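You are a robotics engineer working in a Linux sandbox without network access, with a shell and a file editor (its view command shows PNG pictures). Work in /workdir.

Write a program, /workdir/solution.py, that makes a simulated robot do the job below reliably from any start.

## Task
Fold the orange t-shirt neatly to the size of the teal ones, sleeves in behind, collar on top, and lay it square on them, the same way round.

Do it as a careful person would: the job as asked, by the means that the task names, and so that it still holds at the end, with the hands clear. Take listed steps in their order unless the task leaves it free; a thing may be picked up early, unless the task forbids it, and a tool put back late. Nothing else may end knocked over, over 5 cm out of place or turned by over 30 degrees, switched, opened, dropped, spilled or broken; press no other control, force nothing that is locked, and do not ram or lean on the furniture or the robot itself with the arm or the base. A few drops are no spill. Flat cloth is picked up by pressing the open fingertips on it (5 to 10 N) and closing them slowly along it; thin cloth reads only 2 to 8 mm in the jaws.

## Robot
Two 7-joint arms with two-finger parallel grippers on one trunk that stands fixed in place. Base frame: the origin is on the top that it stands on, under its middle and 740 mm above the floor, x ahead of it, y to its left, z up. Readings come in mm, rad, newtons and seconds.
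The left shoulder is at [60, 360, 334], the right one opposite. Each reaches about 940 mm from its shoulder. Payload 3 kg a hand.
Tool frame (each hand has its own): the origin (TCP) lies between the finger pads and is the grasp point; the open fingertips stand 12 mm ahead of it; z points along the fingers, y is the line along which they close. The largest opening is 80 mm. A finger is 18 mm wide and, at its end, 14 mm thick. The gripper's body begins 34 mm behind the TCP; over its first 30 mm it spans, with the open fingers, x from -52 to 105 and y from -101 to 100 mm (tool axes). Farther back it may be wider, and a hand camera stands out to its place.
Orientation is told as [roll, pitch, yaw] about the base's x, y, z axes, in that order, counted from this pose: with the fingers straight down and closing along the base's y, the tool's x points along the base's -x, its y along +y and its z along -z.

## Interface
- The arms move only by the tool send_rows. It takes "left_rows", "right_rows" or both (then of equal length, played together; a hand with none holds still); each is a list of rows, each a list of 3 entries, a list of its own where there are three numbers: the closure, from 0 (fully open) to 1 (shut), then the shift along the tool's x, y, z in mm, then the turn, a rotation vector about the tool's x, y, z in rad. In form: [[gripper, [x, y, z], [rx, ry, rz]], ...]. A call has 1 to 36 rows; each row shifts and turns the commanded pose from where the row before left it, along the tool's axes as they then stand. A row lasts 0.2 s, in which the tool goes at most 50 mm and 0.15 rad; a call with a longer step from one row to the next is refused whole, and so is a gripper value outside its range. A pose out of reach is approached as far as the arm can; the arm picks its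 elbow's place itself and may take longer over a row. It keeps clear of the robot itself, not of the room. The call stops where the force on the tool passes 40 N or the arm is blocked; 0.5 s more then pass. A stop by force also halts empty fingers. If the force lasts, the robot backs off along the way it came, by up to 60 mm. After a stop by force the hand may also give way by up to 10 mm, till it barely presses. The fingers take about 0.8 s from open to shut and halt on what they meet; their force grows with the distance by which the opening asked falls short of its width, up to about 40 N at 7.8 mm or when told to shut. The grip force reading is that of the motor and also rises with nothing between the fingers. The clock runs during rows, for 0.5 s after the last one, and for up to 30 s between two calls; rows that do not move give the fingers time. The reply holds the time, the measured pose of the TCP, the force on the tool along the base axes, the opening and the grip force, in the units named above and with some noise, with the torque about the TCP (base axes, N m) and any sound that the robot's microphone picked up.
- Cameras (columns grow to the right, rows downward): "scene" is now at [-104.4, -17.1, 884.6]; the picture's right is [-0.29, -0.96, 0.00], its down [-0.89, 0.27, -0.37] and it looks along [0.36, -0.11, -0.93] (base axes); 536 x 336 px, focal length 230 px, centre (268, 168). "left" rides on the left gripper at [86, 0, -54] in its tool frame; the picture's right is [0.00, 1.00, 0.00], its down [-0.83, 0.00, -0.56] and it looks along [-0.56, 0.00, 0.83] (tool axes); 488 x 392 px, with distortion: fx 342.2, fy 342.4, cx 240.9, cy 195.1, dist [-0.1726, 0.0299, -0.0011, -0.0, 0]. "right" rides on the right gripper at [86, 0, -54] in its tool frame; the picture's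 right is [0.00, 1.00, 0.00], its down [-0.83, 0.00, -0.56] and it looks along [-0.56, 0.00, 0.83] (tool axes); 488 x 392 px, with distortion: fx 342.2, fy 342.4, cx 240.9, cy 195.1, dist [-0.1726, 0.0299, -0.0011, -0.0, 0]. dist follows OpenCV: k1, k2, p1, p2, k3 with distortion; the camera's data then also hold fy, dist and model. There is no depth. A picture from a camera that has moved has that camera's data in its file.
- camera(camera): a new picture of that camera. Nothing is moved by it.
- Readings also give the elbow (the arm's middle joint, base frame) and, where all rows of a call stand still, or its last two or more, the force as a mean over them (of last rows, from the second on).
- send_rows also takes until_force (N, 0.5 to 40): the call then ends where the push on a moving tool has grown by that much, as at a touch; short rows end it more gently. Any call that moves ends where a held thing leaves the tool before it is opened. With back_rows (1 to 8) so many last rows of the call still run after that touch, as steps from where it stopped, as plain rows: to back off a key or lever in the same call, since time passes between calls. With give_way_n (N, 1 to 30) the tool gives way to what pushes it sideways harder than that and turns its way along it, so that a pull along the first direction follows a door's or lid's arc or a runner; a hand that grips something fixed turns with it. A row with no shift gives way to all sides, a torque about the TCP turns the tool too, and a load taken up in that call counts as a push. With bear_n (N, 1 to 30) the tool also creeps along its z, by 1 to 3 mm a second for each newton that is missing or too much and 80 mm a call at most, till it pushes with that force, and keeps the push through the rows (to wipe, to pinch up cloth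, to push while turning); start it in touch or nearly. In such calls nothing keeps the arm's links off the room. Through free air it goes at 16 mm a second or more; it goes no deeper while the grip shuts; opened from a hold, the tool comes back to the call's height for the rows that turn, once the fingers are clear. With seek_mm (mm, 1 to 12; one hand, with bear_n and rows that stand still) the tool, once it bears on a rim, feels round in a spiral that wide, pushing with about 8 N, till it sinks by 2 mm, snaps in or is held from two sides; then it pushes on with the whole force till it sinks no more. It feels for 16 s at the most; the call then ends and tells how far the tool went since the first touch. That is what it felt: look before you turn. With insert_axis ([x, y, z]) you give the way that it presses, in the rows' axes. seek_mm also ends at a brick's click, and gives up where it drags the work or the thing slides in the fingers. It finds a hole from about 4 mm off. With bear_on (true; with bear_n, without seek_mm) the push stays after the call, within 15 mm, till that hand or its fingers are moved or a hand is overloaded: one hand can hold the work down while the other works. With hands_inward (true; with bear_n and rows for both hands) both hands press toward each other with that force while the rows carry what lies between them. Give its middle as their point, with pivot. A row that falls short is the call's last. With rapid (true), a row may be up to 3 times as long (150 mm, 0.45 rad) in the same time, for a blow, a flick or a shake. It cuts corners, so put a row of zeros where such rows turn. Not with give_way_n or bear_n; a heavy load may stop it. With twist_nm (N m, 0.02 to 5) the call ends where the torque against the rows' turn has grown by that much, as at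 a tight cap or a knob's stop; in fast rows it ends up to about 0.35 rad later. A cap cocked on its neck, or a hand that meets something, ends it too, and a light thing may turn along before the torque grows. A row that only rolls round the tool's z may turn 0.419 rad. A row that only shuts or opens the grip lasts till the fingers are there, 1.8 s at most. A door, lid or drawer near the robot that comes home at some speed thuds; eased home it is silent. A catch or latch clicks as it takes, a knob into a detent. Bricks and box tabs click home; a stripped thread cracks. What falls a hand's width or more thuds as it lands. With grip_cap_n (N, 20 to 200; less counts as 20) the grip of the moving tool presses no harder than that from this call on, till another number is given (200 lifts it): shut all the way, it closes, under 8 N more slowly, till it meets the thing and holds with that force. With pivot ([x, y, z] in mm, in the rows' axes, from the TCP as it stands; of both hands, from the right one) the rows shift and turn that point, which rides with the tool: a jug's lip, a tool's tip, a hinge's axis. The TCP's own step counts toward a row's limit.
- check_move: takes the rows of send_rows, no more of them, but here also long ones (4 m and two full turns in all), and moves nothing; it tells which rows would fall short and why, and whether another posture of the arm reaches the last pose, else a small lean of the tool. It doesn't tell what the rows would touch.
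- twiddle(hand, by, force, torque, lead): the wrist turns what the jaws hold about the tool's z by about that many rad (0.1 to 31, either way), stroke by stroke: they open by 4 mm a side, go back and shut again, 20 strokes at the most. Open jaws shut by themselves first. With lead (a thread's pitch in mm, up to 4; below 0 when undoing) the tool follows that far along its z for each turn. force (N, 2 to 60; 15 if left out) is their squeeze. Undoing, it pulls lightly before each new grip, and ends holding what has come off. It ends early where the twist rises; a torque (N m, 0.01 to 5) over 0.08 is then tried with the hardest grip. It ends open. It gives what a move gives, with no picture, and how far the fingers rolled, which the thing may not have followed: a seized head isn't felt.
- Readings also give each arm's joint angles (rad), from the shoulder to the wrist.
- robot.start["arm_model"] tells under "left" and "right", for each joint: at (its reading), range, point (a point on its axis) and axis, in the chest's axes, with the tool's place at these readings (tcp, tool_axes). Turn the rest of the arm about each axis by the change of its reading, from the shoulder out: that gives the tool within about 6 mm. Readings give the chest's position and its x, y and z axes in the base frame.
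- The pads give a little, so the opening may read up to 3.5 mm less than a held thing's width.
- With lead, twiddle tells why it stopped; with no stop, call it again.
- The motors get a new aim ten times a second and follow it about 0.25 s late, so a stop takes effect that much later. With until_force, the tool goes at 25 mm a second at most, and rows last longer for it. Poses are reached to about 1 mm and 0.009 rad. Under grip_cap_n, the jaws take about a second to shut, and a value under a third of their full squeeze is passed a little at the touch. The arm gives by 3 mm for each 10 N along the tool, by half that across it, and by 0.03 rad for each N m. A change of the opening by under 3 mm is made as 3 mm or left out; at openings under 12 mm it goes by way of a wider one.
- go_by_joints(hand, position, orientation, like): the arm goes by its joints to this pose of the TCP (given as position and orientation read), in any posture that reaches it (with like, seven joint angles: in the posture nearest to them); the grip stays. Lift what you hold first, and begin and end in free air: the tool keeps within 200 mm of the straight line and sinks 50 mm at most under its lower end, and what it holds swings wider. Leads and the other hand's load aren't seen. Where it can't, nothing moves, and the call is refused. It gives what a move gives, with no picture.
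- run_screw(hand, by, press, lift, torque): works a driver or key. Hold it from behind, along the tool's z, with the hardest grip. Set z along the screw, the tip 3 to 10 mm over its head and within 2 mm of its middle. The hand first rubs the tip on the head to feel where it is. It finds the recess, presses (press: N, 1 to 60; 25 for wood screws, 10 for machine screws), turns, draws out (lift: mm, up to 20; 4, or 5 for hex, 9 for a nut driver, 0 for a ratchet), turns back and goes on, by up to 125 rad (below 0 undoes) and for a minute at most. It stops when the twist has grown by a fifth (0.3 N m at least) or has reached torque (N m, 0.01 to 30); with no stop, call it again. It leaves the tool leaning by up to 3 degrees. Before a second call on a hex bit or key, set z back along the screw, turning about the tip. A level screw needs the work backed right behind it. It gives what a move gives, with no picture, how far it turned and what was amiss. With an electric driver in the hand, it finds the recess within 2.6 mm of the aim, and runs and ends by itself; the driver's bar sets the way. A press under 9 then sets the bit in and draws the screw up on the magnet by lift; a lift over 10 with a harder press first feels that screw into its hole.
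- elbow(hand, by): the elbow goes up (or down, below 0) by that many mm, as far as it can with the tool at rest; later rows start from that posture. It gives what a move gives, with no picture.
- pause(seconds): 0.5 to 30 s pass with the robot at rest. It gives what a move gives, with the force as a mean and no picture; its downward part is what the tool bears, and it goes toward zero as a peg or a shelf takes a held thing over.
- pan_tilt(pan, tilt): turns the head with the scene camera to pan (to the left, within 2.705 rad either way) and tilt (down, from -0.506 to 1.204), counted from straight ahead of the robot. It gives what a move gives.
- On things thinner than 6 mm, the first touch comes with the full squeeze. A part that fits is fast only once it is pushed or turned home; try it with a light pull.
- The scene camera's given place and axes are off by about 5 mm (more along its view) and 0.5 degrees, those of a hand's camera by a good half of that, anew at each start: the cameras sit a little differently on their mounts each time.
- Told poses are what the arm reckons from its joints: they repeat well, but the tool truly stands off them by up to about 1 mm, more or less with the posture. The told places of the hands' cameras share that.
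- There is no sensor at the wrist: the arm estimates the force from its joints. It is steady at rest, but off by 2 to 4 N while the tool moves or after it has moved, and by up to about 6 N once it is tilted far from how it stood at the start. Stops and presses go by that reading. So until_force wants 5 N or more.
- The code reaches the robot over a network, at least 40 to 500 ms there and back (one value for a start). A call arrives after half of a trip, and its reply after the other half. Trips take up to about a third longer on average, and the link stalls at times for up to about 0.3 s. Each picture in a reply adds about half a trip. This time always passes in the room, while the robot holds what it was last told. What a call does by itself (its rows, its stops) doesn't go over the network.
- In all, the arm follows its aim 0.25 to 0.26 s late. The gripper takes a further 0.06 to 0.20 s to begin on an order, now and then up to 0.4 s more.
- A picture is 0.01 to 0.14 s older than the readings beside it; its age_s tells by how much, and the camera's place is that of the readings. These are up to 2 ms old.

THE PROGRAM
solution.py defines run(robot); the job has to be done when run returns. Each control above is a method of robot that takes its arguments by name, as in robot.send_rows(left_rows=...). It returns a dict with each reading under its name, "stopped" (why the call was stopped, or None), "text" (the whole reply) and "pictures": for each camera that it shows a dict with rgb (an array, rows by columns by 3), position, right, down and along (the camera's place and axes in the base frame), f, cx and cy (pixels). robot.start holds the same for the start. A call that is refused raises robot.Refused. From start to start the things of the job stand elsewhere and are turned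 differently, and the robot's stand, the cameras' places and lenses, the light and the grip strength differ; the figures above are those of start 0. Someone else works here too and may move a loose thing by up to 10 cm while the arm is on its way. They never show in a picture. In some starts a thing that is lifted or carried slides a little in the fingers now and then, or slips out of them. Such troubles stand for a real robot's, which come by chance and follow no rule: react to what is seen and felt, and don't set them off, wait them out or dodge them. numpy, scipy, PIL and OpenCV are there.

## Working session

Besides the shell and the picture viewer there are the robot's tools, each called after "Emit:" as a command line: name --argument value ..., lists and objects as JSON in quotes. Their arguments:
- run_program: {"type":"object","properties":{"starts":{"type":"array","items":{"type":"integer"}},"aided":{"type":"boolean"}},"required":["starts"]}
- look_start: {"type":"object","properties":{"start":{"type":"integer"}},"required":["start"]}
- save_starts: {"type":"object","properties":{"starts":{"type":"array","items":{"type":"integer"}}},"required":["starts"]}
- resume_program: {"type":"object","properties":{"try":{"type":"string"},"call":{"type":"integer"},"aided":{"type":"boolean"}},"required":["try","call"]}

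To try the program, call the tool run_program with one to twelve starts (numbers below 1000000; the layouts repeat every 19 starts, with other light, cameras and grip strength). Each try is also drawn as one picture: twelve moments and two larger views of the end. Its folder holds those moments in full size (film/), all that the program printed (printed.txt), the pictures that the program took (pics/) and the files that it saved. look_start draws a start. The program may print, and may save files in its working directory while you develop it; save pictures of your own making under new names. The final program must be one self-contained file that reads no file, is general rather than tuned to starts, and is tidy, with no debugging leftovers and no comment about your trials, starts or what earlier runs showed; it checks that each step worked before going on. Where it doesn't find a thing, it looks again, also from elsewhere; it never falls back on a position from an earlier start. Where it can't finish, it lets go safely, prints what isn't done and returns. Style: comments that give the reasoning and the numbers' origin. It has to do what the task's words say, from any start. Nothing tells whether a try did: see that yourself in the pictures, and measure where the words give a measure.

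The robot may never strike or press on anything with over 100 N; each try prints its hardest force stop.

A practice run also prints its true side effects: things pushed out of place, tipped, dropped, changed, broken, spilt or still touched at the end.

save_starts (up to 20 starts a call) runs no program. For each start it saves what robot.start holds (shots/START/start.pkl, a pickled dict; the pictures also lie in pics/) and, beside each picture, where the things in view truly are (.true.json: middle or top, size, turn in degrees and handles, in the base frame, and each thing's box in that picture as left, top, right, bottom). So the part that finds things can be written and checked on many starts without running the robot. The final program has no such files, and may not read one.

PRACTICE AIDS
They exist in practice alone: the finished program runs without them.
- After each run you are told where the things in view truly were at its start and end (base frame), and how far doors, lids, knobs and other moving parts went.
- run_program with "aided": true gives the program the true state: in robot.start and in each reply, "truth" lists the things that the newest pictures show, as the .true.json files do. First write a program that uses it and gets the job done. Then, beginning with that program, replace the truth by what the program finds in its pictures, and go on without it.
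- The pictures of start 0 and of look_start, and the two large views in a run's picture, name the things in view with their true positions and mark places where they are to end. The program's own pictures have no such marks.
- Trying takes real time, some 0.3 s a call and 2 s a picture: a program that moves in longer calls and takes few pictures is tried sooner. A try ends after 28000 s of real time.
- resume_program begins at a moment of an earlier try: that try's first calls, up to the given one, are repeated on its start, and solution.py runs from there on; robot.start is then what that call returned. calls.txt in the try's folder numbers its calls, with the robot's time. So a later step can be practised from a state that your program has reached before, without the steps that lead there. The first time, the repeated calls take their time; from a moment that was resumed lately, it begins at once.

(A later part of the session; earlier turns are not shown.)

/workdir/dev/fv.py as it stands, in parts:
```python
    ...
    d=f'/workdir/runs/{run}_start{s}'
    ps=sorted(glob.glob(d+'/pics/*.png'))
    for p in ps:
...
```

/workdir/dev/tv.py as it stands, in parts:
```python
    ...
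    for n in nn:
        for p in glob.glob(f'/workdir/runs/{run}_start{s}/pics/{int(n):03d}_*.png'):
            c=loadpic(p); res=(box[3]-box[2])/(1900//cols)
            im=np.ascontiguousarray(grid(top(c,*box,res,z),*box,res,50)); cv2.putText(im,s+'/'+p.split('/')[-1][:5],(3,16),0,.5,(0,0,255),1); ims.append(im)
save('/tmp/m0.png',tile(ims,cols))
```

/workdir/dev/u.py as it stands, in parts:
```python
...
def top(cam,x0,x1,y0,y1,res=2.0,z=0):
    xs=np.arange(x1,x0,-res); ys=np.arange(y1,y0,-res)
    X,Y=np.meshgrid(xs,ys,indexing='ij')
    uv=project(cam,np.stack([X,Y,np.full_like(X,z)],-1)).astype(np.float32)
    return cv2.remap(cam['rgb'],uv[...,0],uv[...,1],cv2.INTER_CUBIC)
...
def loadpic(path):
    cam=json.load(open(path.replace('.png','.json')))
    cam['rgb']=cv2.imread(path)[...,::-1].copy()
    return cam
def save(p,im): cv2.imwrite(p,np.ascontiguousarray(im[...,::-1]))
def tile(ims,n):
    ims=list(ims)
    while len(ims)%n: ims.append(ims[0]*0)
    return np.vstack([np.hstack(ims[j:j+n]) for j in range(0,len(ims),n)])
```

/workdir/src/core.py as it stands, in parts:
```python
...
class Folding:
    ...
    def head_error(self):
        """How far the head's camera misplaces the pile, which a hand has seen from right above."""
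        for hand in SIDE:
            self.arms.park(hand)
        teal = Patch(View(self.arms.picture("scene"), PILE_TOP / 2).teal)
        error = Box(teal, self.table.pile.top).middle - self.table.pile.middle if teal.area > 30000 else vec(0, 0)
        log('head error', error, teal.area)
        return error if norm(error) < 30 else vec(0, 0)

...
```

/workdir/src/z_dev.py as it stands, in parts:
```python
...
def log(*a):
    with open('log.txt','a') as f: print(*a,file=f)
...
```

Emit:
run_program --starts '[76,77,78,79,81,82,84,85,86,89,90,93]' --aided true

```text
start 76: the program ran to its end; ended at 383 s after 188 calls; force stops 0; side effects: tee pile was pushed out of place; kite tee is still touched; picture: runs/066_start76/film.png
truly, at the start (base frame, mm): orange t-shirt middle [232.0, -69.0, 22.0], its own corners (two of the hem, then the upper outer ends) [[279.0, -39.0, 3.0], [229.0, -75.0, 2.0], [191.0, -12.0, 1.0], [291.0, -177.0, 2.0]], the middle of its top edge [191.0, -110.0, 2.0], 22% lying open
truly, at the end (base frame, mm): orange t-shirt middle [478.0, 160.0, 109.0], its own corners (two of the hem, then the upper outer ends) [[282.0, 129.0, 57.0], [279.0, 191.0, 62.0], [561.0, 151.0, 161.0], [543.0, 144.0, 169.0]], the middle of its top edge [601.0, 183.0, 187.0], 39% lying open; folded teal t-shirt middle [351.0, 163.0, 31.0], turned 91.0 degrees; folded teal t-shirt middle [340.0, 160.0, 10.0], turned 90.0 degrees

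start 77: the program ran to its end; ended at 344 s after 183 calls; force stops 0; side effects: tee pile was pushed out of place; kite tee is still touched; picture: runs/066_start77/film.png
truly, at the start (base frame, mm): orange t-shirt middle [226.0, 44.0, 22.0], its own corners (two of the hem, then the upper outer ends) [[281.0, 49.0, 3.0], [220.0, 40.0, 2.0], [216.0, 114.0, 1.0], [228.0, -79.0, 2.0]], the middle of its top edge [171.0, 27.0, 2.0], 22% lying open; folded teal t-shirt middle [289.0, 472.0, 31.0], turned 93.0 degrees
truly, at the end (base frame, mm): orange t-shirt middle [481.0, 163.0, 110.0], its own corners (two of the hem, then the upper outer ends) [[290.0, 63.0, 46.0], [284.0, 250.0, 51.0], [555.0, 160.0, 144.0], [582.0, 117.0, 217.0]], the middle of its top edge [605.0, 164.0, 197.0], 38% lying open; folded teal t-shirt middle [351.0, 162.0, 31.0], turned 91.0 degrees; folded teal t-shirt middle [342.0, 156.0, 10.0], turned 90.0 degrees

start 78: the program ran to its end; ended at 356 s after 182 calls; force stops 0; side effects: tee pile was pushed out of place; kite tee is still touched; picture: runs/066_start78/film.png
truly, at the start (base frame, mm): orange t-shirt middle [295.0, 92.0, 22.0], its own corners (two of the hem, then the upper outer ends) [[345.0, 116.0, 3.0], [291.0, 86.0, 2.0], [262.0, 154.0, 1.0], [341.0, -22.0, 2.0]], the middle of its top edge [250.0, 57.0, 2.0], 22% lying open; folded teal t-shirt middle [292.0, 431.0, 31.0], turned 91.0 degrees; folded teal t-shirt middle [282.0, 426.0, 10.0], turned 89.0 degrees
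truly, at the end (base frame, mm): orange t-shirt middle [491.0, 127.0, 107.0], its own corners (two of the hem, then the upper outer ends) [[303.0, 109.0, 54.0], [291.0, 135.0, 53.0], [522.0, 197.0, 141.0], [527.0, 63.0, 149.0]], the middle of its top edge [604.0, 136.0, 190.0], 36% lying open; folded teal t-shirt middle [351.0, 129.0, 31.0], turned 91.0 degrees; folded teal t-shirt middle [342.0, 123.0, 10.0], turned 90.0 degrees

start 79: the program ran to its end; ended at 355 s after 180 calls; force stops 0; side effects: tee pile was pushed out of place; kite tee is still touched; picture: runs/066_start79/film.png
truly, at the start (base frame, mm): orange t-shirt middle [256.0, -8.0, 22.0], its own corners (two of the hem, then the upper outer ends) [[302.0, 23.0, 3.0], [253.0, -15.0, 2.0], [213.0, 48.0, 1.0], [318.0, -114.0, 2.0]], the middle of its top edge [216.0, -50.0, 2.0], 22% lying open; folded teal t-shirt middle [282.0, 493.0, 31.0], turned 60.0 degrees; folded teal t-shirt middle [273.0, 490.0, 10.0], turned 57.0 degrees
truly, at the end (base frame, mm): orange t-shirt middle [474.0, 154.0, 106.0], its own corners (two of the hem, then the upper outer ends) [[277.0, 133.0, 55.0], [274.0, 188.0, 53.0], [527.0, 225.0, 133.0], [560.0, 171.0, 160.0]], the middle of its top edge [598.0, 151.0, 199.0], 40% lying open; folded teal t-shirt middle [340.0, 171.0, 31.0], turned 85.0 degrees; folded teal t-shirt middle [331.0, 171.0, 10.0], turned 85.0 degrees

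start 81: the program ran to its end; ended at 385 s after 180 calls; force stops 0; side effects: tee pile was pushed out of place; kite tee is still touched; picture: runs/066_start81/film.png
truly, at the start (base frame, mm): orange t-shirt middle [210.0, 5.0, 22.0], its own corners (two of the hem, then the upper outer ends) [[263.0, 24.0, 3.0], [206.0, 0.0, 2.0], [184.0, 70.0, 1.0], [243.0, -113.0, 2.0]], the middle of its top edge [161.0, -25.0, 2.0], 22% lying open; folded teal t-shirt middle [334.0, 326.0, 31.0], turned 100.0 degrees; folded teal t-shirt middle [323.0, 314.0, 10.0], turned 97.0 degrees
truly, at the end (base frame, mm): orange t-shirt middle [472.0, 161.0, 99.0], its own corners (two of the hem, then the upper outer ends) [[286.0, 22.0, 9.0], [268.0, 206.0, 57.0], [522.0, 177.0, 111.0], [574.0, 129.0, 202.0]], the middle of its top edge [598.0, 160.0, 197.0], 51% lying open; folded teal t-shirt middle [341.0, 165.0, 31.0], turned 91.0 degrees; folded teal t-shirt middle [331.0, 160.0, 10.0], turned 90.0 degrees

start 82: the program ran to its end; ended at 131 s after 79 calls; force stops 0; side effects: none; picture: runs/066_start82/film.png
truly, at the start (base frame, mm): orange t-shirt middle [199.0, 16.0, 22.0], its own corners (two of the hem, then the upper outer ends) [[239.0, 54.0, 3.0], [197.0, 9.0, 2.0], [148.0, 64.0, 1.0], [278.0, -79.0, 2.0]], the middle of its top edge [167.0, -32.0, 2.0], 22% lying open; folded teal t-shirt middle [290.0, 408.0, 31.0], turned 101.0 degrees; folded teal t-shirt middle [279.0, 396.0, 10.0], turned 98.0 degrees
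truly, at the end (base frame, mm): orange t-shirt middle [219.0, -66.0, 12.0], its own corners (two of the hem, then the upper outer ends) [[185.0, -201.0, 38.0], [196.0, 49.0, 44.0], [268.0, 163.0, 6.0], [299.0, -241.0, 19.0]], the middle of its top edge [363.0, -69.0, 2.0], 55% lying open; folded teal t-shirt middle [290.0, 408.0, 31.0], turned 101.0 degrees; folded teal t-shirt middle [279.0, 396.0, 10.0], turned 98.0 degrees

start 84: the program ran to its end; ended at 385 s after 183 calls; force stops 0; side effects: tee pile was pushed out of place; kite tee is still touched; picture: runs/066_start84/film.png
truly, at the start (base frame, mm): orange t-shirt middle [316.0, 21.0, 22.0], its own corners (two of the hem, then the upper outer ends) [[367.0, 43.0, 3.0], [311.0, 16.0, 2.0], [285.0, 84.0, 1.0], [356.0, -95.0, 2.0]], the middle of its top edge [269.0, -12.0, 2.0], 22% lying open; folded teal t-shirt middle [276.0, 472.0, 31.0], turned 82.0 degrees; folded teal t-shirt middle [267.0, 476.0, 10.0], turned 79.0 degrees
truly, at the end (base frame, mm): orange t-shirt middle [486.0, 171.0, 110.0], its own corners (two of the hem, then the upper outer ends) [[302.0, 184.0, 58.0], [278.0, 197.0, 53.0], [567.0, 154.0, 156.0], [576.0, 136.0, 226.0]], the middle of its top edge [605.0, 182.0, 194.0], 39% lying open; folded teal t-shirt middle [352.0, 168.0, 31.0], turned 92.0 degrees; folded teal t-shirt middle [341.0, 163.0, 10.0], turned 91.0 degrees

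start 85: the program ran to its end; ended at 357 s after 191 calls; force stops 0; side effects: tee pile was pushed out of place; kite tee is still touched; picture: runs/066_start85/film.png
truly, at the start (base frame, mm): orange t-shirt middle [269.0, 4.0, 22.0], its own corners (two of the hem, then the upper outer ends) [[325.0, 5.0, 3.0], [263.0, 0.0, 2.0], [264.0, 74.0, 1.0], [264.0, -119.0, 2.0]], the middle of its top edge [213.0, -10.0, 2.0], 21% lying open; folded teal t-shirt middle [312.0, 253.0, 31.0], turned 89.0 degrees; folded teal t-shirt middle [302.0, 251.0, 10.0], turned 86.0 degrees
truly, at the end (base frame, mm): orange t-shirt middle [488.0, 175.0, 110.0], its own corners (two of the hem, then the upper outer ends) [[303.0, 141.0, 55.0], [285.0, 185.0, 57.0], [546.0, 175.0, 129.0], [563.0, 128.0, 219.0]], the middle of its top edge [607.0, 192.0, 187.0], 36% lying open; folded teal t-shirt middle [351.0, 172.0, 31.0], turned 92.0 degrees; folded teal t-shirt middle [341.0, 168.0, 10.0], turned 91.0 degrees

start 86: the program ran to its end; ended at 328 s after 174 calls; force stops 0; side effects: tee pile was pushed out of place; kite tee is still touched; picture: runs/066_start86/film.png
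truly, at the start (base frame, mm): orange t-shirt middle [193.0, 124.0, 22.0], its own corners (two of the hem, then the upper outer ends) [[230.0, 165.0, 3.0], [192.0, 117.0, 2.0], [138.0, 167.0, 1.0], [280.0, 37.0, 1.0]], the middle of its top edge [166.0, 73.0, 2.0], 21% lying open; folded teal t-shirt middle [274.0, 495.0, 31.0], turned 87.0 degrees; folded teal t-shirt middle [264.0, 495.0, 10.0], turned 84.0 degrees
truly, at the end (base frame, mm): orange t-shirt middle [456.0, 163.0, 97.0], its own corners (two of the hem, then the upper outer ends) [[272.0, 79.0, 57.0], [257.0, 175.0, 56.0], [512.0, 181.0, 119.0], [495.0, 92.0, 118.0]], the middle of its top edge [580.0, 191.0, 177.0], 46% lying open; folded teal t-shirt middle [331.0, 164.0, 31.0], turned 96.0 degrees; folded teal t-shirt middle [319.0, 155.0, 10.0], turned 95.0 degrees

start 89: the program ran to its end; ended at 363 s after 182 calls; force stops 0; side effects: tee pile was pushed out of place; kite tee is still touched; picture: runs/066_start89/film.png
truly, at the start (base frame, mm): orange t-shirt middle [288.0, 42.0, 22.0], its own corners (two of the hem, then the upper outer ends) [[326.0, 82.0, 3.0], [286.0, 35.0, 2.0], [234.0, 87.0, 1.0], [371.0, -49.0, 2.0]], the middle of its top edge [258.0, -8.0, 2.0], 22% lying open; folded teal t-shirt middle [300.0, 484.0, 31.0], turned 68.0 degrees; folded teal t-shirt middle [290.0, 480.0, 10.0], turned 66.0 degrees
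truly, at the end (base frame, mm): orange t-shirt middle [487.0, 169.0, 105.0], its own corners (two of the hem, then the upper outer ends) [[301.0, 123.0, 64.0], [287.0, 183.0, 56.0], [548.0, 162.0, 137.0], [524.0, 94.0, 154.0]], the middle of its top edge [608.0, 202.0, 193.0], 41% lying open; folded teal t-shirt middle [353.0, 170.0, 31.0], turned 91.0 degrees; folded teal t-shirt middle [343.0, 167.0, 10.0], turned 90.0 degrees

start 90: the program ran to its end; ended at 394 s after 192 calls; force stops 0; side effects: tee pile was pushed out of place; kite tee is still touched; picture: runs/066_start90/film.png
truly, at the start (base frame, mm): orange t-shirt middle [107.0, 114.0, 22.0], its own corners (two of the hem, then the upper outer ends) [[154.0, 144.0, 3.0], [104.0, 108.0, 2.0], [66.0, 171.0, 1.0], [166.0, 6.0, 2.0]], the middle of its top edge [66.0, 73.0, 2.0], 22% lying open
truly, at the end (base frame, mm): orange t-shirt middle [464.0, 181.0, 110.0], its own corners (two of the hem, then the upper outer ends) [[276.0, 202.0, 58.0], [265.0, 219.0, 63.0], [534.0, 170.0, 148.0], [564.0, 156.0, 210.0]], the middle of its top edge [584.0, 174.0, 185.0], 38% lying open; folded teal t-shirt middle [329.0, 187.0, 31.0], turned 86.0 degrees; folded teal t-shirt middle [320.0, 186.0, 10.0], turned 85.0 degrees

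start 93: the program ran to its end; ended at 355 s after 193 calls; force stops 0; side effects: tee pile was pushed out of place; kite tee is still touched; picture: runs/066_start93/film.png
truly, at the start (base frame, mm): orange t-shirt middle [273.0, 190.0, 22.0], its own corners (two of the hem, then the upper outer ends) [[325.0, 208.0, 3.0], [268.0, 185.0, 2.0], [247.0, 256.0, 1.0], [303.0, 71.0, 2.0]], the middle of its top edge [223.0, 161.0, 2.0], 22% lying open; folded teal t-shirt middle [242.0, 575.0, 31.0], turned 89.0 degrees; folded teal t-shirt middle [232.0, 573.0, 10.0], turned 87.0 degrees
truly, at the end (base frame, mm): orange t-shirt middle [489.0, 153.0, 110.0], its own corners (two of the hem, then the upper outer ends) [[299.0, 152.0, 59.0], [289.0, 175.0, 55.0], [552.0, 158.0, 138.0], [571.0, 162.0, 156.0]], the middle of its top edge [614.0, 170.0, 193.0], 37% lying open; folded teal t-shirt middle [354.0, 162.0, 31.0], turned 88.0 degrees; folded teal t-shirt middle [346.0, 160.0, 10.0], turned 87.0 degrees
```

```bash
cd /workdir; cat > dev/var.py <<'E'
import sys,re,glob,numpy as np,ast
run=sys.argv[1]
for d in sorted(glob.glob(f'/workdir/runs/{run}_start*')):
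    L=open(d+'/log.txt').read().split('\n'); o=None; out={}
    for i,l in enumerate(L):
        if l.startswith('ORIGIN'):
            m=re.match(r'ORIGIN (\[.*\]) (\S+)',l); o=np.array(ast.literal_eval(m[1])); t=float(m[2])
        if l.startswith('VAR'):
            _,k,n=l.split()
            p=next(x for x in L[i:] if x.startswith('pic'))
            c=np.array(ast.literal_eval(p[p.index('[['):p.index(']]')+2]),float)[:2]-o
            u=c[:,:2]@[np.cos(t),np.sin(t)]; v=c[:,:2]@[-np.sin(t),np.cos(t)]
            if k=='hang': out[n]='%-7s hang R(%4d,%4d) L(%4d,%4d) d=%4d'%(n,u[0],v[0],u[1],v[1],v[1]-v[0])
            else: out[n]+=' | lay R(%3d,%4d,%3d) L(%3d,%4d,%3d) d=%4d '%(u[0],v[0],c[0,2],u[1],v[1],c[1,2],v[1]-v[0])+next((x for x in L[i:] if x.startswith('lower')),'')[10:]
    print('==',d[-2:],*[l[:70] for l in L if l.startswith(('strip','TROUBLE'))])
    for v in out.values(): print(v)
E
python dev/var.py 066
```

```text
== 76 strip -103.38043675963243 100.95020932691381
base    hang R( -41, -13) L( -34,  38) d=  51 | lay R( 44, -16,  8) L( 38,  30, 18) d=  47  31 [-88.  82.]
base2   hang R(  -8,  -2) L( -14,  29) d=  32 | lay R( 46, -13, 12) L( 39,  24, 18) d=  38  31 [-89.  80.]
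dz      hang R( -28,  -8) L( -14,  36) d=  45 | lay R( 40, -25, 23) L( 42,  23, 14) d=  48  35 [-91.  85.]
more    hang R( -19,   4) L( -23,  23) d=  19 | lay R( 44, -18, 15) L( 50,  15, 31) d=  33  38 [-89.  68.]
twist   hang R( -13, -15) L( -25,  20) d=  35 | lay R( 41, -35, 18) L( 34,  35, 12) d=  70  30 [-99.  83.]
span    hang R(  -4, -13) L( -15,  39) d=  53 | lay R( 38, -24, 17) L( 35,  32, 12) d=  56  30 [-93.  84.]
yaw     hang R(   0,   9) L( -29,  28) d=  18 | lay R( 45, -13, 20) L( 28,  62, 10) d=  75  30 [-88.  97.]
shakez  hang R( -17, -11) L( -24,  29) d=  40 | lay R( 41, -25, 15) L( 38,  29, 16) d=  55  34 [-97.  81.]
shakex  hang R( -21, -12) L( -26,  35) d=  47 | lay R( 38, -29, 13) L( 38,  30, 20) d=  60  33 [-98.  80.]
shakey  hang R(  -7,  -6) L( -26,  46) d=  52 | lay R( 40, -29, 15) L( 39,  32, 20) d=  62  34 [-98.  80.]
== 77 strip -94.37099350738924 103.3807260470425
base    hang R( -61, -98) L( -82,  78) d= 177 | lay R( 64,-135,-29) L( 29,  60, 23) d= 195  31 [-131.   69.]
base2   hang R( -48, -95) L( -27,  77) d= 173 | lay R( 48,-103,-16) L( 33,  63, 21) d= 167  28 [-103.   67.]
dz      hang R( -34,-102) L( -22,  71) d= 173 | lay R( 52,-107,-29) L( 37,  58, 25) d= 165  31 [-105.   68.]
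more    hang R( -57, -59) L(  -2,  96) d= 155 | lay R( 34, -72,  6) L( 35,  70, 13) d= 143  28 [-84.  73.]
twist   hang R( -25,-106) L(   9,  97) d= 204 | lay R( 45,-104, -5) L( 37,  84, 12) d= 189  30 [-103.   85.]
span    hang R( -49,-110) L(   6, 111) d= 222 | lay R( 51,-106,-27) L( 45, 106,  2) d= 212  31 [-109.  103.]
yaw     hang R(  -9,-100) L( -56,  77) d= 178 | lay R( 51,-103,-16) L( 39,  89,  9) d= 192  31 [-105.   88.]
shakez  hang R( -35,-107) L(  -6,  93) d= 200 | lay R( 52,-107,-25) L( 41,  88, 11) d= 195  31 [-109.   89.]
shakex  hang R( -35,-103) L(   0,  95) d= 198 | lay R( 58,-119,-30) L( 43,  89, 12) d= 208  32 [-117.   89.]
shakey  hang R( -39,-112) L(  -3,  84) d= 196 | lay R( 45, -96,  4) L( 43,  90,  9) d= 187  34 [-97.  89.]
== 78 strip -96.96678831548215 92.99575384810532
base    hang R( -34, -26) L( -25,   0) d=  26 | lay R( 61, -43,  7) L( 51,  22,  5) d=  66  55 [-89.  71.]
base2   hang R( -35,  -1) L( -23,   2) d=   3 | lay R( 47, -20,  8) L( 38,  12, 10) d=  32  40 [-88.  70.]
dz      hang R(   0,   3) L( -14,  11) d=   7 | lay R( 45, -12, 12) L( 46,   3, 15) d=  15  43 [-88.  73.]
more    hang R(   0,  -2) L(  10, -15) d= -13 | lay R( 56,  -7, 13) L( 43, -15, 10) d=  -8  40 [-89.  61.]
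twist   hang R( -19,  -8) L( -16,   5) d=  13 | lay R( 51, -13, 11) L( 36,   7, 11) d=  20  40 [-90.  71.]
span    hang R( -12,  -9) L( -20,   0) d=  10 | lay R( 51, -11, 10) L( 37,  11, 13) d=  22  41 [-88.  72.]
yaw     hang R(   1,  12) L( -27,  17) d=   4 | lay R( 54,   1,  8) L( 33,  19, 12) d=  17  38 [-88.  79.]
shakez  hang R(  -2,   0) L( -16,   5) d=   5 | lay R( 54,  -3,  8) L( 37,  13, 14) d=  16  40 [-88.  73.]
shakex  hang R(  -6,   0) L( -20,   6) d=   6 | lay R( 55,  -6, 14) L( 39,  13, 14) d=  19  42 [-89.  73.]
shakey  hang R(  -3,   0) L( -12,   9) d=   8 | lay R( 52, -15, 12) L( 40,  11, 11) d=  26  44 [-91.  73.]
== 79 strip -103.52866419315724 100.97991662307328
base    hang R( -32, -32) L( -27,  21) d=  53 | lay R( 42, -47, 10) L( 34,  24, 13) d=  72  35 [-105.   83.]
base2   hang R( -24, -31) L( -13,  16) d=  48 | lay R( 42, -46, 10) L( 35,  28, 16) d=  75  36 [-104.   83.]
dz      hang R( -42, -27) L(  -9,  30) d=  58 | lay R( 42, -25, 10) L( 36,  26, 14) d=  51  35 [-93.  88.]
more    hang R(  -1,  -7) L(   6,  -4) d=   2 | lay R( 47, -40, 26) L( 39,   0, 11) d=  40  35 [-100.   74.]
twist   hang R( -48, -42) L( -37,  30) d=  73 | lay R( 44, -47, 13) L( 32,  21, 12) d=  69  34 [-103.   82.]
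span    hang R( -33, -43) L( -13,  25) d=  68 | lay R( 43, -54, 13) L( 35,  31, 15) d=  86  37 [-103.   85.]
yaw     hang R(  -9, -13) L( -32,  26) d=  39 | lay R( 46, -22, 13) L( 31,  36, 12) d=  58  35 [-93.  92.]
shakez  hang R( -29, -31) L( -18,  21) d=  53 | lay R( 44, -31, 10) L( 32,  12, 15) d=  44  35 [-97.  78.]
shakex  hang R( -21, -33) L( -16,  20) d=  53 | lay R( 44, -40, 12) L( 37,   7, 14) d=  48  37 [-100.   77.]
shakey  hang R( -26, -34) L( -22,  24) d=  59 | lay R( 45, -43, 13) L( 37,  11, 11) d=  54  39 [-100.   78.]
== 81 strip -109.1098461001475 96.63755175521908
base    hang R( -17,-139) L(  -6,  23) d= 162 | lay R( 49,-137,-35) L( 45,   7, 13) d= 145  33 [-145.   79.]
base2   hang R( -18,-139) L(   4,  14) d= 153 | lay R( 51,-138,-36) L( 42,   0, 17) d= 139  32 [-143.   78.]
dz      hang R( -20,-124) L(  11,  21) d= 146 | lay R( 45,-131,-30) L( 39,  15, 14) d= 146  30 [-134.   85.]
more    hang R( -51,-108) L(   9,  -4) d= 104 | lay R( 52,-139,-37) L( 46,  -6, 18) d= 133  34 [-145.   70.]
twist   hang R( -30,-143) L(  -7,  18) d= 162 | lay R( 51,-138,-36) L( 31,  24, 17) d= 162  28 [-143.   84.]
span    hang R( -12,-143) L(   8,  16) d= 160 | lay R( 48,-143,-36) L( 31,  22, 11) d= 165  28 [-146.   84.]
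yaw     hang R(  16,-129) L(   2,  28) d= 157 | lay R( 46,-132,-31) L( 28,  34, 10) d= 166  26 [-132.   94.]
shakez  hang R( -26,-139) L(  -2,  20) d= 159 | lay R( 49,-136,-36) L( 31,  27, 11) d= 163  29 [-139.   88.]
shakex  hang R( -24,-137) L(  -7,  25) d= 162 | lay R( 48,-136,-35) L( 31,  30, 11) d= 166  31 [-139.   89.]
shakey  hang R( -21,-130) L(   3,  32) d= 162 | lay R( 41,-139,-33) L( 29,  45, 15) d= 184  29 [-143.   94.]
== 82 TROUBLE the left hand can't reach the cloth there
== 84 strip -101.98840460262464 102.45245734465635
base    hang R( -58,   3) L( -27,  24) d=  20 | lay R( 54,  13,  5) L( 30,  34, 14) d=  20  29 [-81.  83.]
base2   hang R( -54,  15) L( -13,  22) d=   6 | lay R( 56,  18, 15) L( 29,  38, 14) d=  20  28 [-77.  83.]
dz      hang R( -75,  -3) L( -26,  31) d=  35 | lay R( 53,  23, 11) L( 33,  37, 12) d=  13  32 [-72.  87.]
more    hang R( -58,   7) L( -29,   9) d=   1 | lay R( 55,  23, 25) L( 41,  17, 20) d=  -5  33 [-74.  67.]
twist   hang R( -47,  16) L( -43,  27) d=  10 | lay R( 57,  18, 16) L( 31,  31, 11) d=  13  30 [-82.  81.]
span    hang R( -72,  -6) L(  -7,  31) d=  38 | lay R( 58,  24, 16) L( 33,  35, 12) d=  11  32 [-74.  83.]
yaw     hang R( -75, -10) L( -46,  27) d=  37 | lay R( 62,  29, 15) L( 30,  48, 12) d=  19  33 [-71.  87.]
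shakez  hang R( -45,  30) L( -25,  32) d=   2 | lay R( 55,  21, 16) L( 30,  36, 11) d=  15  31 [-75.  84.]
shakex  hang R( -45,  29) L( -28,  32) d=   3 | lay R( 57,  21, 16) L( 34,  34, 11) d=  12  33 [-77.  83.]
shakey  hang R( -30,  28) L( -31,  36) d=   8 | lay R( 57,  22, 16) L( 34,  36, 11) d=  13  34 [-77.  84.]
== 85 strip -94.66273007098434 97.33726992901566
base    hang R( -27,   7) L( -30,  18) d=  11 | lay R( 67,  14, 16) L( 40,  53, 22) d=  39  41 [-83.  90.]
base2   hang R( -13,  16) L( -31,  17) d=   0 | lay R( 65,  14, 20) L( 34,  35, 19) d=  21  39 [-90.  77.]
dz      hang R(  -9,  24) L( -34,  23) d=  -1 | lay R( 57,  14, 15) L( 42,  30, 24) d=  16  43 [-81.  80.]
more    hang R( -46,   0) L( -17,   7) d=   7 | lay R( 52, -28, 21) L( 34,  18, 16) d=  47  37 [-72.  71.]
twist   hang R( -46,  -6) L( -20,  26) d=  33 | lay R( 57, -30, 17) L( 33,  35, 15) d=  66  36 [-74.  82.]
span    hang R( -42, -18) L( -16,  19) d=  38 | lay R( 53, -42, 15) L( 36,  35, 16) d=  78  40 [-82.  81.]
yaw     hang R( -31, -29) L( -25,  24) d=  53 | lay R( 55, -24, 14) L( 32,  39, 16) d=  63  36 [-73.  83.]
shakez  hang R( -40, -11) L( -20,  14) d=  26 | lay R( 54, -28, 15) L( 37,  19, 13) d=  48  39 [-77.  73.]
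shakex  hang R( -45,  -6) L( -21,  17) d=  23 | lay R( 55, -34, 15) L( 39,  13, 14) d=  48  40 [-81.  68.]
shakey  hang R( -44, -16) L( -25,  27) d=  43 | lay R( 54, -28, 13) L( 38,  15, 15) d=  44  39 [-77.  71.]
== 86 strip -107.5643915639415 100.63481764706519
base    hang R(  23, -51) L( -40,  -1) d=  50 | lay R( 45, -59,  7) L( 31,   4, 11) d=  63  25 [-114.   65.]
base2   hang R(   9, -44) L(  -8,  -9) d=  34 | lay R( 40, -54,  6) L( 36,  -6, 12) d=  47  26 [-108.   60.]
dz      hang R(  10, -29) L(  -1,  -4) d=  24 | lay R( 32, -32,  6) L( 44,   1, 12) d=  33  23 [-93.  73.]
more    hang R(  28, -30) L(  14, -21) d=   8 | lay R( 40, -23,  9) L( 39,  -4, 15) d=  19  22 [-99.  67.]
twist   hang R(   6, -36) L(  -1, -14) d=  21 | lay R( 35, -51, 14) L( 36,   8, 15) d=  59  24 [-108.   70.]
span    hang R(   6, -44) L( -15,  -2) d=  42 | lay R( 34, -56,  7) L( 32,   9, 14) d=  66  25 [-110.   69.]
yaw     hang R(  27, -19) L(  -5,   4) d=  24 | lay R( 37, -24, 15) L( 37,  21, 17) d=  45  26 [-95.  84.]
shakez  hang R(  15, -39) L(   0,  -9) d=  29 | lay R( 31, -52, 14) L( 36,   3, 13) d=  55  24 [-107.   70.]
shakex  hang R(  17, -41) L(   3,  -7) d=  34 | lay R( 33, -54, 13) L( 37,   3, 13) d=  57  25 [-108.   70.]
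shakey  hang R(  25, -52) L(  -3,   1) d=  54 | lay R( 38, -74, 15) L( 33,  22, 14) d=  97  26 [-114.   78.]
== 89 strip -102.27699536687751 100.78952240469313
base    hang R( -16, -25) L(  -1,   6) d=  31 | lay R( 51, -20, 15) L( 37,  11, 16) d=  31  32 [-95.  73.]
base2   hang R(   2,  -4) L(  13,   1) d=   6 | lay R( 59, -12,  8) L( 35,  18, 14) d=  30  33 [-93.  77.]
dz      hang R(   5,   2) L(  10,  14) d=  12 | lay R( 52, -14,  9) L( 39,  19, 17) d=  33  34 [-87.  79.]
more    hang R(  21,   4) L(  -3,  -3) d=  -8 | lay R( 53,   0, 12) L( 37,   5, 18) d=   5  31 [-89.  69.]
twist   hang R( -25,  -3) L( -17,  23) d=  26 | lay R( 49,  -9,  9) L( 33,  27, 14) d=  36  32 [-91.  82.]
span    hang R(   9,  -7) L(  11,  10) d=  17 | lay R( 51, -13,  8) L( 33,  23, 14) d=  36  33 [-92.  81.]
yaw     hang R(  12,  13) L(   2,  30) d=  16 | lay R( 54,  -3,  9) L( 34,  31, 14) d=  34  32 [-85.  88.]
shakez  hang R(   2,  -1) L(   0,   4) d=   6 | lay R( 53,  -8,  9) L( 37,  11, 15) d=  19  32 [-93.  74.]
shakex  hang R(  -4,  -2) L(  -4,   6) d=   8 | lay R( 50, -14,  9) L( 36,  15, 14) d=  29  32 [-93.  79.]
shakey  hang R(   1, -12) L(   3,   4) d=  16 | lay R( 52, -44, 22) L( 39,  16, 14) d=  60  37 [-106.   81.]
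== 90 strip -112.3090152085779 103.24086752788722
base    hang R(   0,   7) L( -21,  17) d=  10 | lay R( 54,   7, 10) L( 41,  33, 20) d=  26  33 [-76.  88.]
base2   hang R(   8,  14) L( -11,  15) d=   0 | lay R( 53,  10, 10) L( 40,  27, 18) d=  17  34 [-74.  87.]
dz      hang R( -13,  26) L( -22,  28) d=   2 | lay R( 50,  16, 17) L( 41,  38, 26) d=  22  35 [-63.  96.]
more    hang R(   0,  30) L( -24,  36) d=   6 | lay R( 52,   9, 20) L( 36,  27, 15) d=  18  33 [-71.  85.]
twist   hang R(  -8,   4) L( -10,  14) d=   9 | lay R( 51,   5, 15) L( 31,  39, 14) d=  33  31 [-76.  92.]
span    hang R(  -2,  16) L( -21,  23) d=   6 | lay R( 51,  13, 15) L( 33,  49, 12) d=  35  32 [-71.  97.]
yaw     hang R(   7,  24) L( -12,  25) d=   0 | lay R( 56,  20, 10) L( 34,  58, 11) d=  37  34 [-65. 104.]
shakez  hang R( -12,  18) L( -25,  20) d=   2 | lay R( 52,  11, 17) L( 39,  32, 18) d=  21  34 [-70.  92.]
shakex  hang R( -19,  14) L( -34,  22) d=   8 | lay R( 53,  10, 19) L( 40,  36, 19) d=  26  36 [-71.  93.]
shakey  hang R( -14,  13) L( -32,  37) d=  23 | lay R( 51,  13, 16) L( 39,  29, 21) d=  16  35 [-70.  89.]
== 93 strip -95.85644618388697 97.9785223539337
base    hang R(   3,  -3) L( -56,  25) d=  28 | lay R( 52,  -6,  6) L( 38,  12, 15) d=  18  36 [-94.  70.]
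base2   hang R(  10,  11) L( -34,   0) d= -10 | lay R( 57,   2,  5) L( 40,   3, 15) d=   0  36 [-92.  69.]
dz      hang R(   8,  16) L( -27,  -1) d= -18 | lay R( 57,   8,  6) L( 45,  12, 14) d=   3  39 [-79.  81.]
more    hang R( -27,  18) L( -51,  36) d=  18 | lay R( 52,   1, 13) L( 39,   9, 15) d=   7  34 [-91.  67.]
twist   hang R(  -8,   9) L( -19,  13) d=   4 | lay R( 56,  13, 10) L( 39,  20, 14) d=   6  36 [-82.  81.]
span    hang R( -32,   2) L( -33,  19) d=  16 | lay R( 56,   5, 16) L( 39,  32, 19) d=  26  38 [-87.  82.]
yaw     hang R( -43, -33) L( -13,  16) d=  49 | lay R( 59,  15, 22) L( 36,  20, 12) d=   5  36 [-77.  82.]
shakez  hang R( -47, -20) L( -38,   2) d=  22 | lay R( 60,   5, 28) L( 41,  16, 16) d=  10  38 [-85.  72.]
shakex  hang R( -33,  -7) L( -38,  13) d=  20 | lay R( 56,   1, 26) L( 45,  13, 16) d=  11  39 [-91.  70.]
shakey  hang R( -43,  -7) L( -29,   5) d=  12 | lay R( 52,  -9, 17) L( 41,  13, 13) d=  22  39 [-95.  72.]
```

```bash
cd /workdir/dev; cat > pre.py <<'E'
import sys,glob,re
from u import *
# view before the shoulder pinch: pre.py cols run:start ...
cols=int(sys.argv[1]); ims=[]
for spec in sys.argv[2:]:
    run,s,*lab=spec.split(':'); d=f'/workdir/runs/{run}_start{s}'
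    L=open(d+'/log.txt').read().split('\n'); i=next(k for k,l in enumerate(L) if l.startswith('head error'))
    n=sum(l.startswith('pic') for l in L[:i])
    c=next(l for l in L[i:] if l.startswith('collar')); x,y=map(float,re.findall(r'-?[\d.]+(?:e-?\d+)?',c)[:2])
    ps=[p for p in sorted(glob.glob(d+'/pics/*.png')) if not p.split('/')[-1].startswith('000')]
    box=(x-200,x+20,y-130,y+130); res=260/(1900//cols)
    im=top(loadpic(ps[n]),*box,res,8)[:int(218/res),:int(258/res)].astype(float); im=np.ascontiguousarray(np.clip(im*200/np.percentile(im[...,0],60),0,255).astype(np.uint8))
    for v in (-65,65): cv2.rectangle(im,(int((130-v-9)/res),int(20/res)),(int((130-v+9)/res),int(94/res)),(0,0,255),1)
    cv2.putText(im,spec,(3,16),0,.5,(0,0,255),1); ims.append(im)
save('/tmp/m0.png',tile(ims,cols))
E
python pre.py 5 065:76:Lopen 065:79:Lopen 065:89:Lopen 065:90:both 066:81:Ropen 066:77:both 065:77:half 065:85:half 066:86:Rwide 066:79 065:78 065:84 065:91 065:93 066:76 066:78 066:84 066:85 066:89 066:90; tail -12 ../runs/066_start82/log.txt | cut -c1-260
```

```text
REFUSED go_by_joints left [ 256. -251.  142.] it found no way there; nothing moved
REFUSED go_by_joints left [ 256. -251.  142.] it found no way there; nothing moved
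REFUSED go_by_joints left [ 256. -251.  142.] it found no way there; nothing moved
REFUSED go_by_joints left [ 256. -251.  142.] it found no way there; nothing moved
REFUSED go_by_joints left [ 256. -251.  142.] it found no way there; nothing moved
REFUSED go_by_joints left [ 256. -251.  142.] it found no way there; nothing moved
REFUSED go_by_joints left [ 256. -251.  142.] it found no way there; nothing moved
REFUSED go_by_joints left [ 256. -251.  142.] it found no way there; nothing moved
TROUBLE the left hand can't reach the cloth there
pic scene [[185, -201, 38], [196, 49, 44], [268, 163, 6], [299, -241, 19]] [363.0, -69.0, 2.0] 0.55 63.0
  teal [290.0, 408.0, 31.0] 101.0
  teal [279.0, 396.0, 10.0] 98.0
```

View /tmp/m0.png

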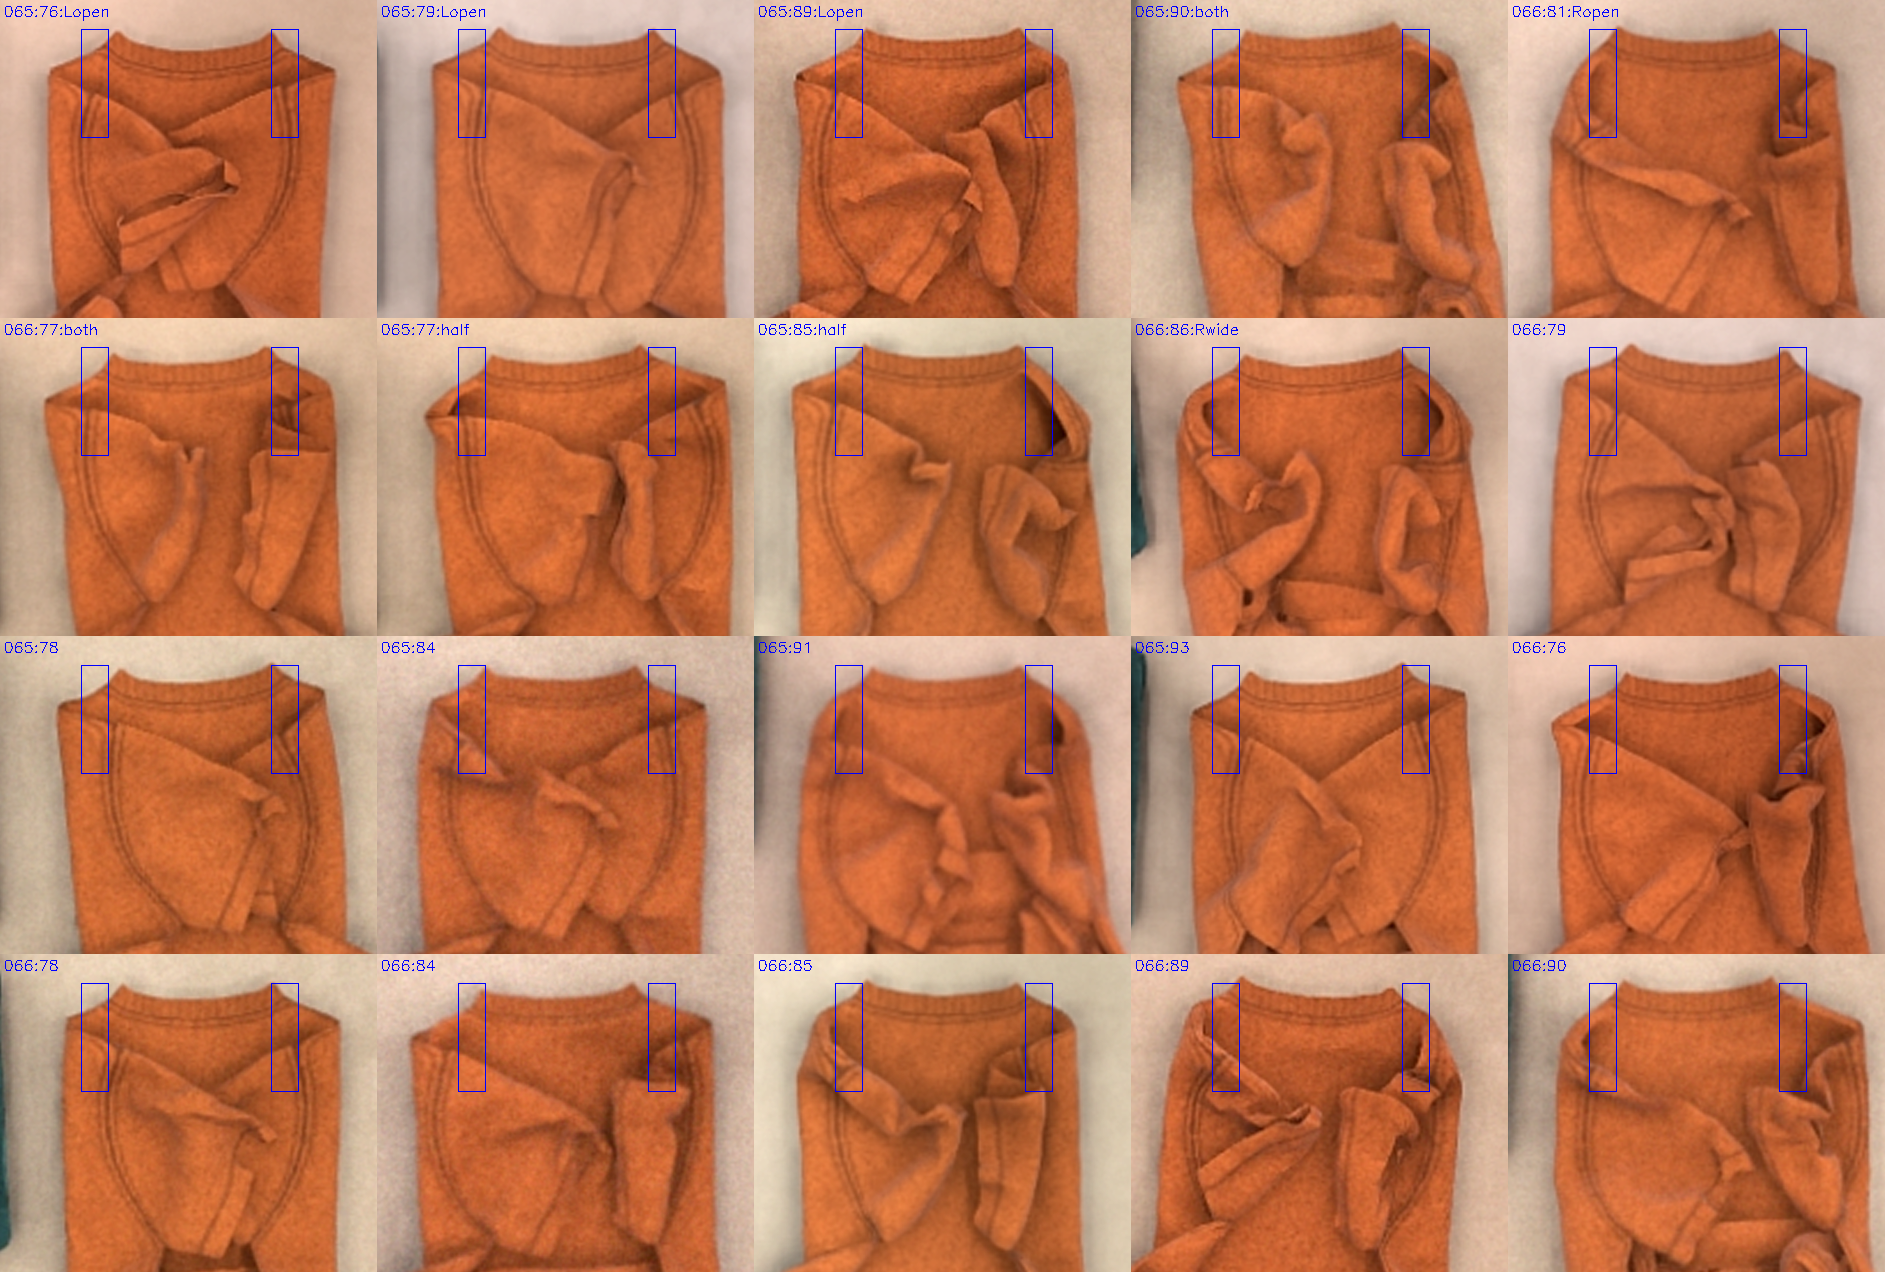

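```bash
cd /workdir; grep -A14 "== flat" runs/066_start82/log.txt | cut -c1-260; grep -c REFUSED runs/066_start82/log.txt; grep -h "^sleeve -1" runs/06[3-6]_*/log.txt | awk '{print $3,$4,$5,$6}' | tr -d '[]' | sort -k3 -n | head -20; grep -l "can't reach" runs/0[56]*/log.txt; grep -h -A1 "^sleeve -1" runs/06[56]_*/log.txt | grep jump | cut -c1-120 | head -30
```

```text
== flat
jump t=123.7 r=1248 l [440 481 320] F-2 g35.8 u-143 q[-0.3 -0.5 -0.   2.5 -0.   1.1 -0.8] 
jump t=127.1 r=1252 r [368 -71 440] F-2 g35.5 u-34 q[ 0.8 -0.1 -0.2  1.9  0.3  1.9  0.6] 
pic right [[185, -201, 38], [196, 49, 44], [268, 163, 6], [299, -241, 19]] [363.0, -69.0, 2.0] 0.55 63.0
  teal [290.0, 408.0, 31.0] 101.0
  teal [279.0, 396.0, 10.0] 98.0
collar [370.11111111 -69.05297247] 1.1102230246251565e-16 0.8415391144802915 (None, None)
sleeve -1 195.73966357794984 [ 256.49151473 -264.79263605]
jump t=129.9 r=1257 r [ 439 -480  320] F-0 g35.5 u-144 q[-0.3 -0.5 -0.   2.5  0.   1.1 -0.8] 
REFUSED go_by_joints left [ 256. -251.  142.] it found no way there; nothing moved
REFUSED go_by_joints left [ 256. -251.  142.] it found no way there; nothing moved
REFUSED go_by_joints left [ 256. -251.  142.] it found no way there; nothing moved
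REFUSED go_by_joints left [ 256. -251.  142.] it found no way there; nothing moved
REFUSED go_by_joints left [ 256. -251.  142.] it found no way there; nothing moved
REFUSED go_by_joints left [ 256. -251.  142.] it found no way there; nothing moved
13
242.48203344003642  320.58841129 -342.78927573
239.5459932518873  318.45336492 -336.72502721
242.37934304497094  347.3578239 -329.2720287
207.00894988757307  324.52685196 -311.56387667
202.12555963447312  328.89751093 -296.94789811
199.65781718816834  323.65371364 -295.35740968
241.37469301791714  297.12446989 -295.05334004
198.14462376446016  327.69821788 -294.50279582
196.90970923956894  335.70413119 -287.35717028
195.95145055541445  349.13756442 -287.00449436
187.8407998046351  326.70858935 -286.88116064
193.70648626095488  317.25291179 -283.10313925
185.00111140765594  331.40070333 -282.04326885
207.60867004642182  348.60554905 -279.5482338
182.0637876241315  334.28635498 -277.922939
177.78444432047442  325.78985334 -277.84020879
178.3521700738757  330.60871854 -268.1801579
169.65255745945439  330.96632002 -267.93960933
173.79458402115006  332.53246547 -266.03110822
195.73966357794984  256.49151473 -264.79263605
runs/056_start4/log.txt
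runs/058_start26/log.txt
runs/066_start82/log.txt
jump t=138.4 r=874 r [ 440 -480  320] F1 g35.5 u-142 q[-0.3 -0.5 -0.   2.5 -0.   1.1 -0.8] 
jump t=99.9 r=771 r [ 440 -480  320] F-1 g35.9 u-143 q[-0.3 -0.5 -0.   2.5 -0.   1.1 -0.8] 
jump t=105.3 r=813 r [ 440 -481  320] F-1 g35.3 u-143 q[-0.3 -0.5 -0.   2.5 -0.   1.1 -0.8] 
jump t=105.4 r=807 r [ 440 -480  320] F2 g36.4 u-143 q[-0.3 -0.5 -0.   2.5  0.   1.1 -0.8] 
jump t=113.0 r=836 r [ 440 -480  320] F2 g36.3 u-143 q[-0.3 -0.5 -0.   2.5 -0.   1.1 -0.8] 
jump t=117.8 r=875 r [ 440 -480  320] F1 g36.0 u-143 q[-0.3 -0.5 -0.   2.5 -0.   1.1 -0.8] 
jump t=125.6 r=830 r [ 440 -480  321] F0 g36.0 u-143 q[-0.3 -0.5 -0.   2.5 -0.   1.1 -0.8] 
jump t=110.2 r=825 r [ 440 -481  320] F2 g36.1 u-143 q[-0.3 -0.5 -0.   2.5 -0.   1.1 -0.8] 
jump t=110.7 r=801 r [ 439 -480  320] F1 g35.8 u-143 q[-0.3 -0.5 -0.   2.5 -0.   1.1 -0.8] 
jump t=118.7 r=845 r [ 440 -480  320] F2 g36.0 u-143 q[-0.3 -0.5 -0.   2.5 -0.   1.1 -0.8] 
jump t=118.5 r=877 r [ 440 -481  320] F-0 g36.4 u-143 q[-0.3 -0.5 -0.   2.5 -0.   1.1 -0.8] 
jump t=138.3 r=1095 r [ 439 -480  320] F0 g36.0 u-144 q[-0.3 -0.5 -0.   2.5 -0.   1.1 -0.8] 
jump t=103.9 r=996 r [ 440 -480  320] F-1 g35.9 u-143 q[-0.3 -0.5 -0.   2.5 -0.   1.1 -0.8] 
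jump t=104.6 r=955 r [ 440 -480  320] F-1 g36.0 u-143 q[-0.3 -0.5 -0.   2.5 -0.   1.1 -0.8] 
jump t=105.0 r=960 r [ 440 -481  320] F0 g36.4 u-143 q[-0.3 -0.5 -0.   2.5 -0.   1.1 -0.8] 
jump t=147.3 r=1078 r [ 440 -480  320] F0 g36.0 u-143 q[-0.3 -0.5 -0.   2.5 -0.   1.1 -0.8] 
jump t=129.9 r=1257 r [ 439 -480  320] F-0 g35.5 u-144 q[-0.3 -0.5 -0.   2.5  0.   1.1 -0.8] 
jump t=116.3 r=1056 r [ 440 -481  320] F0 g36.0 u-143 q[-0.3 -0.5 -0.   2.5  0.   1.1 -0.8] 
jump t=127.6 r=1023 r [ 440 -480  320] F1 g36.0 u-143 q[-0.3 -0.5 -0.   2.5 -0.   1.1 -0.8] 
jump t=96.5 r=918 r [ 440 -480  320] F0 g36.0 u-142 q[-0.3 -0.5 -0.   2.5 -0.   1.1 -0.8] 
jump t=107.9 r=977 r [ 439 -481  320] F3 g36.3 u-144 q[-0.3 -0.5 -0.   2.5 -0.   1.1 -0.8] 
jump t=116.0 r=1059 r [ 440 -480  320] F2 g36.5 u-143 q[-0.3 -0.5 -0.   2.5 -0.   1.1 -0.8] 
jump t=100.8 r=944 r [ 440 -480  320] F-1 g36.1 u-143 q[-0.3 -0.5 -0.   2.5 -0.   1.1 -0.8] 
```

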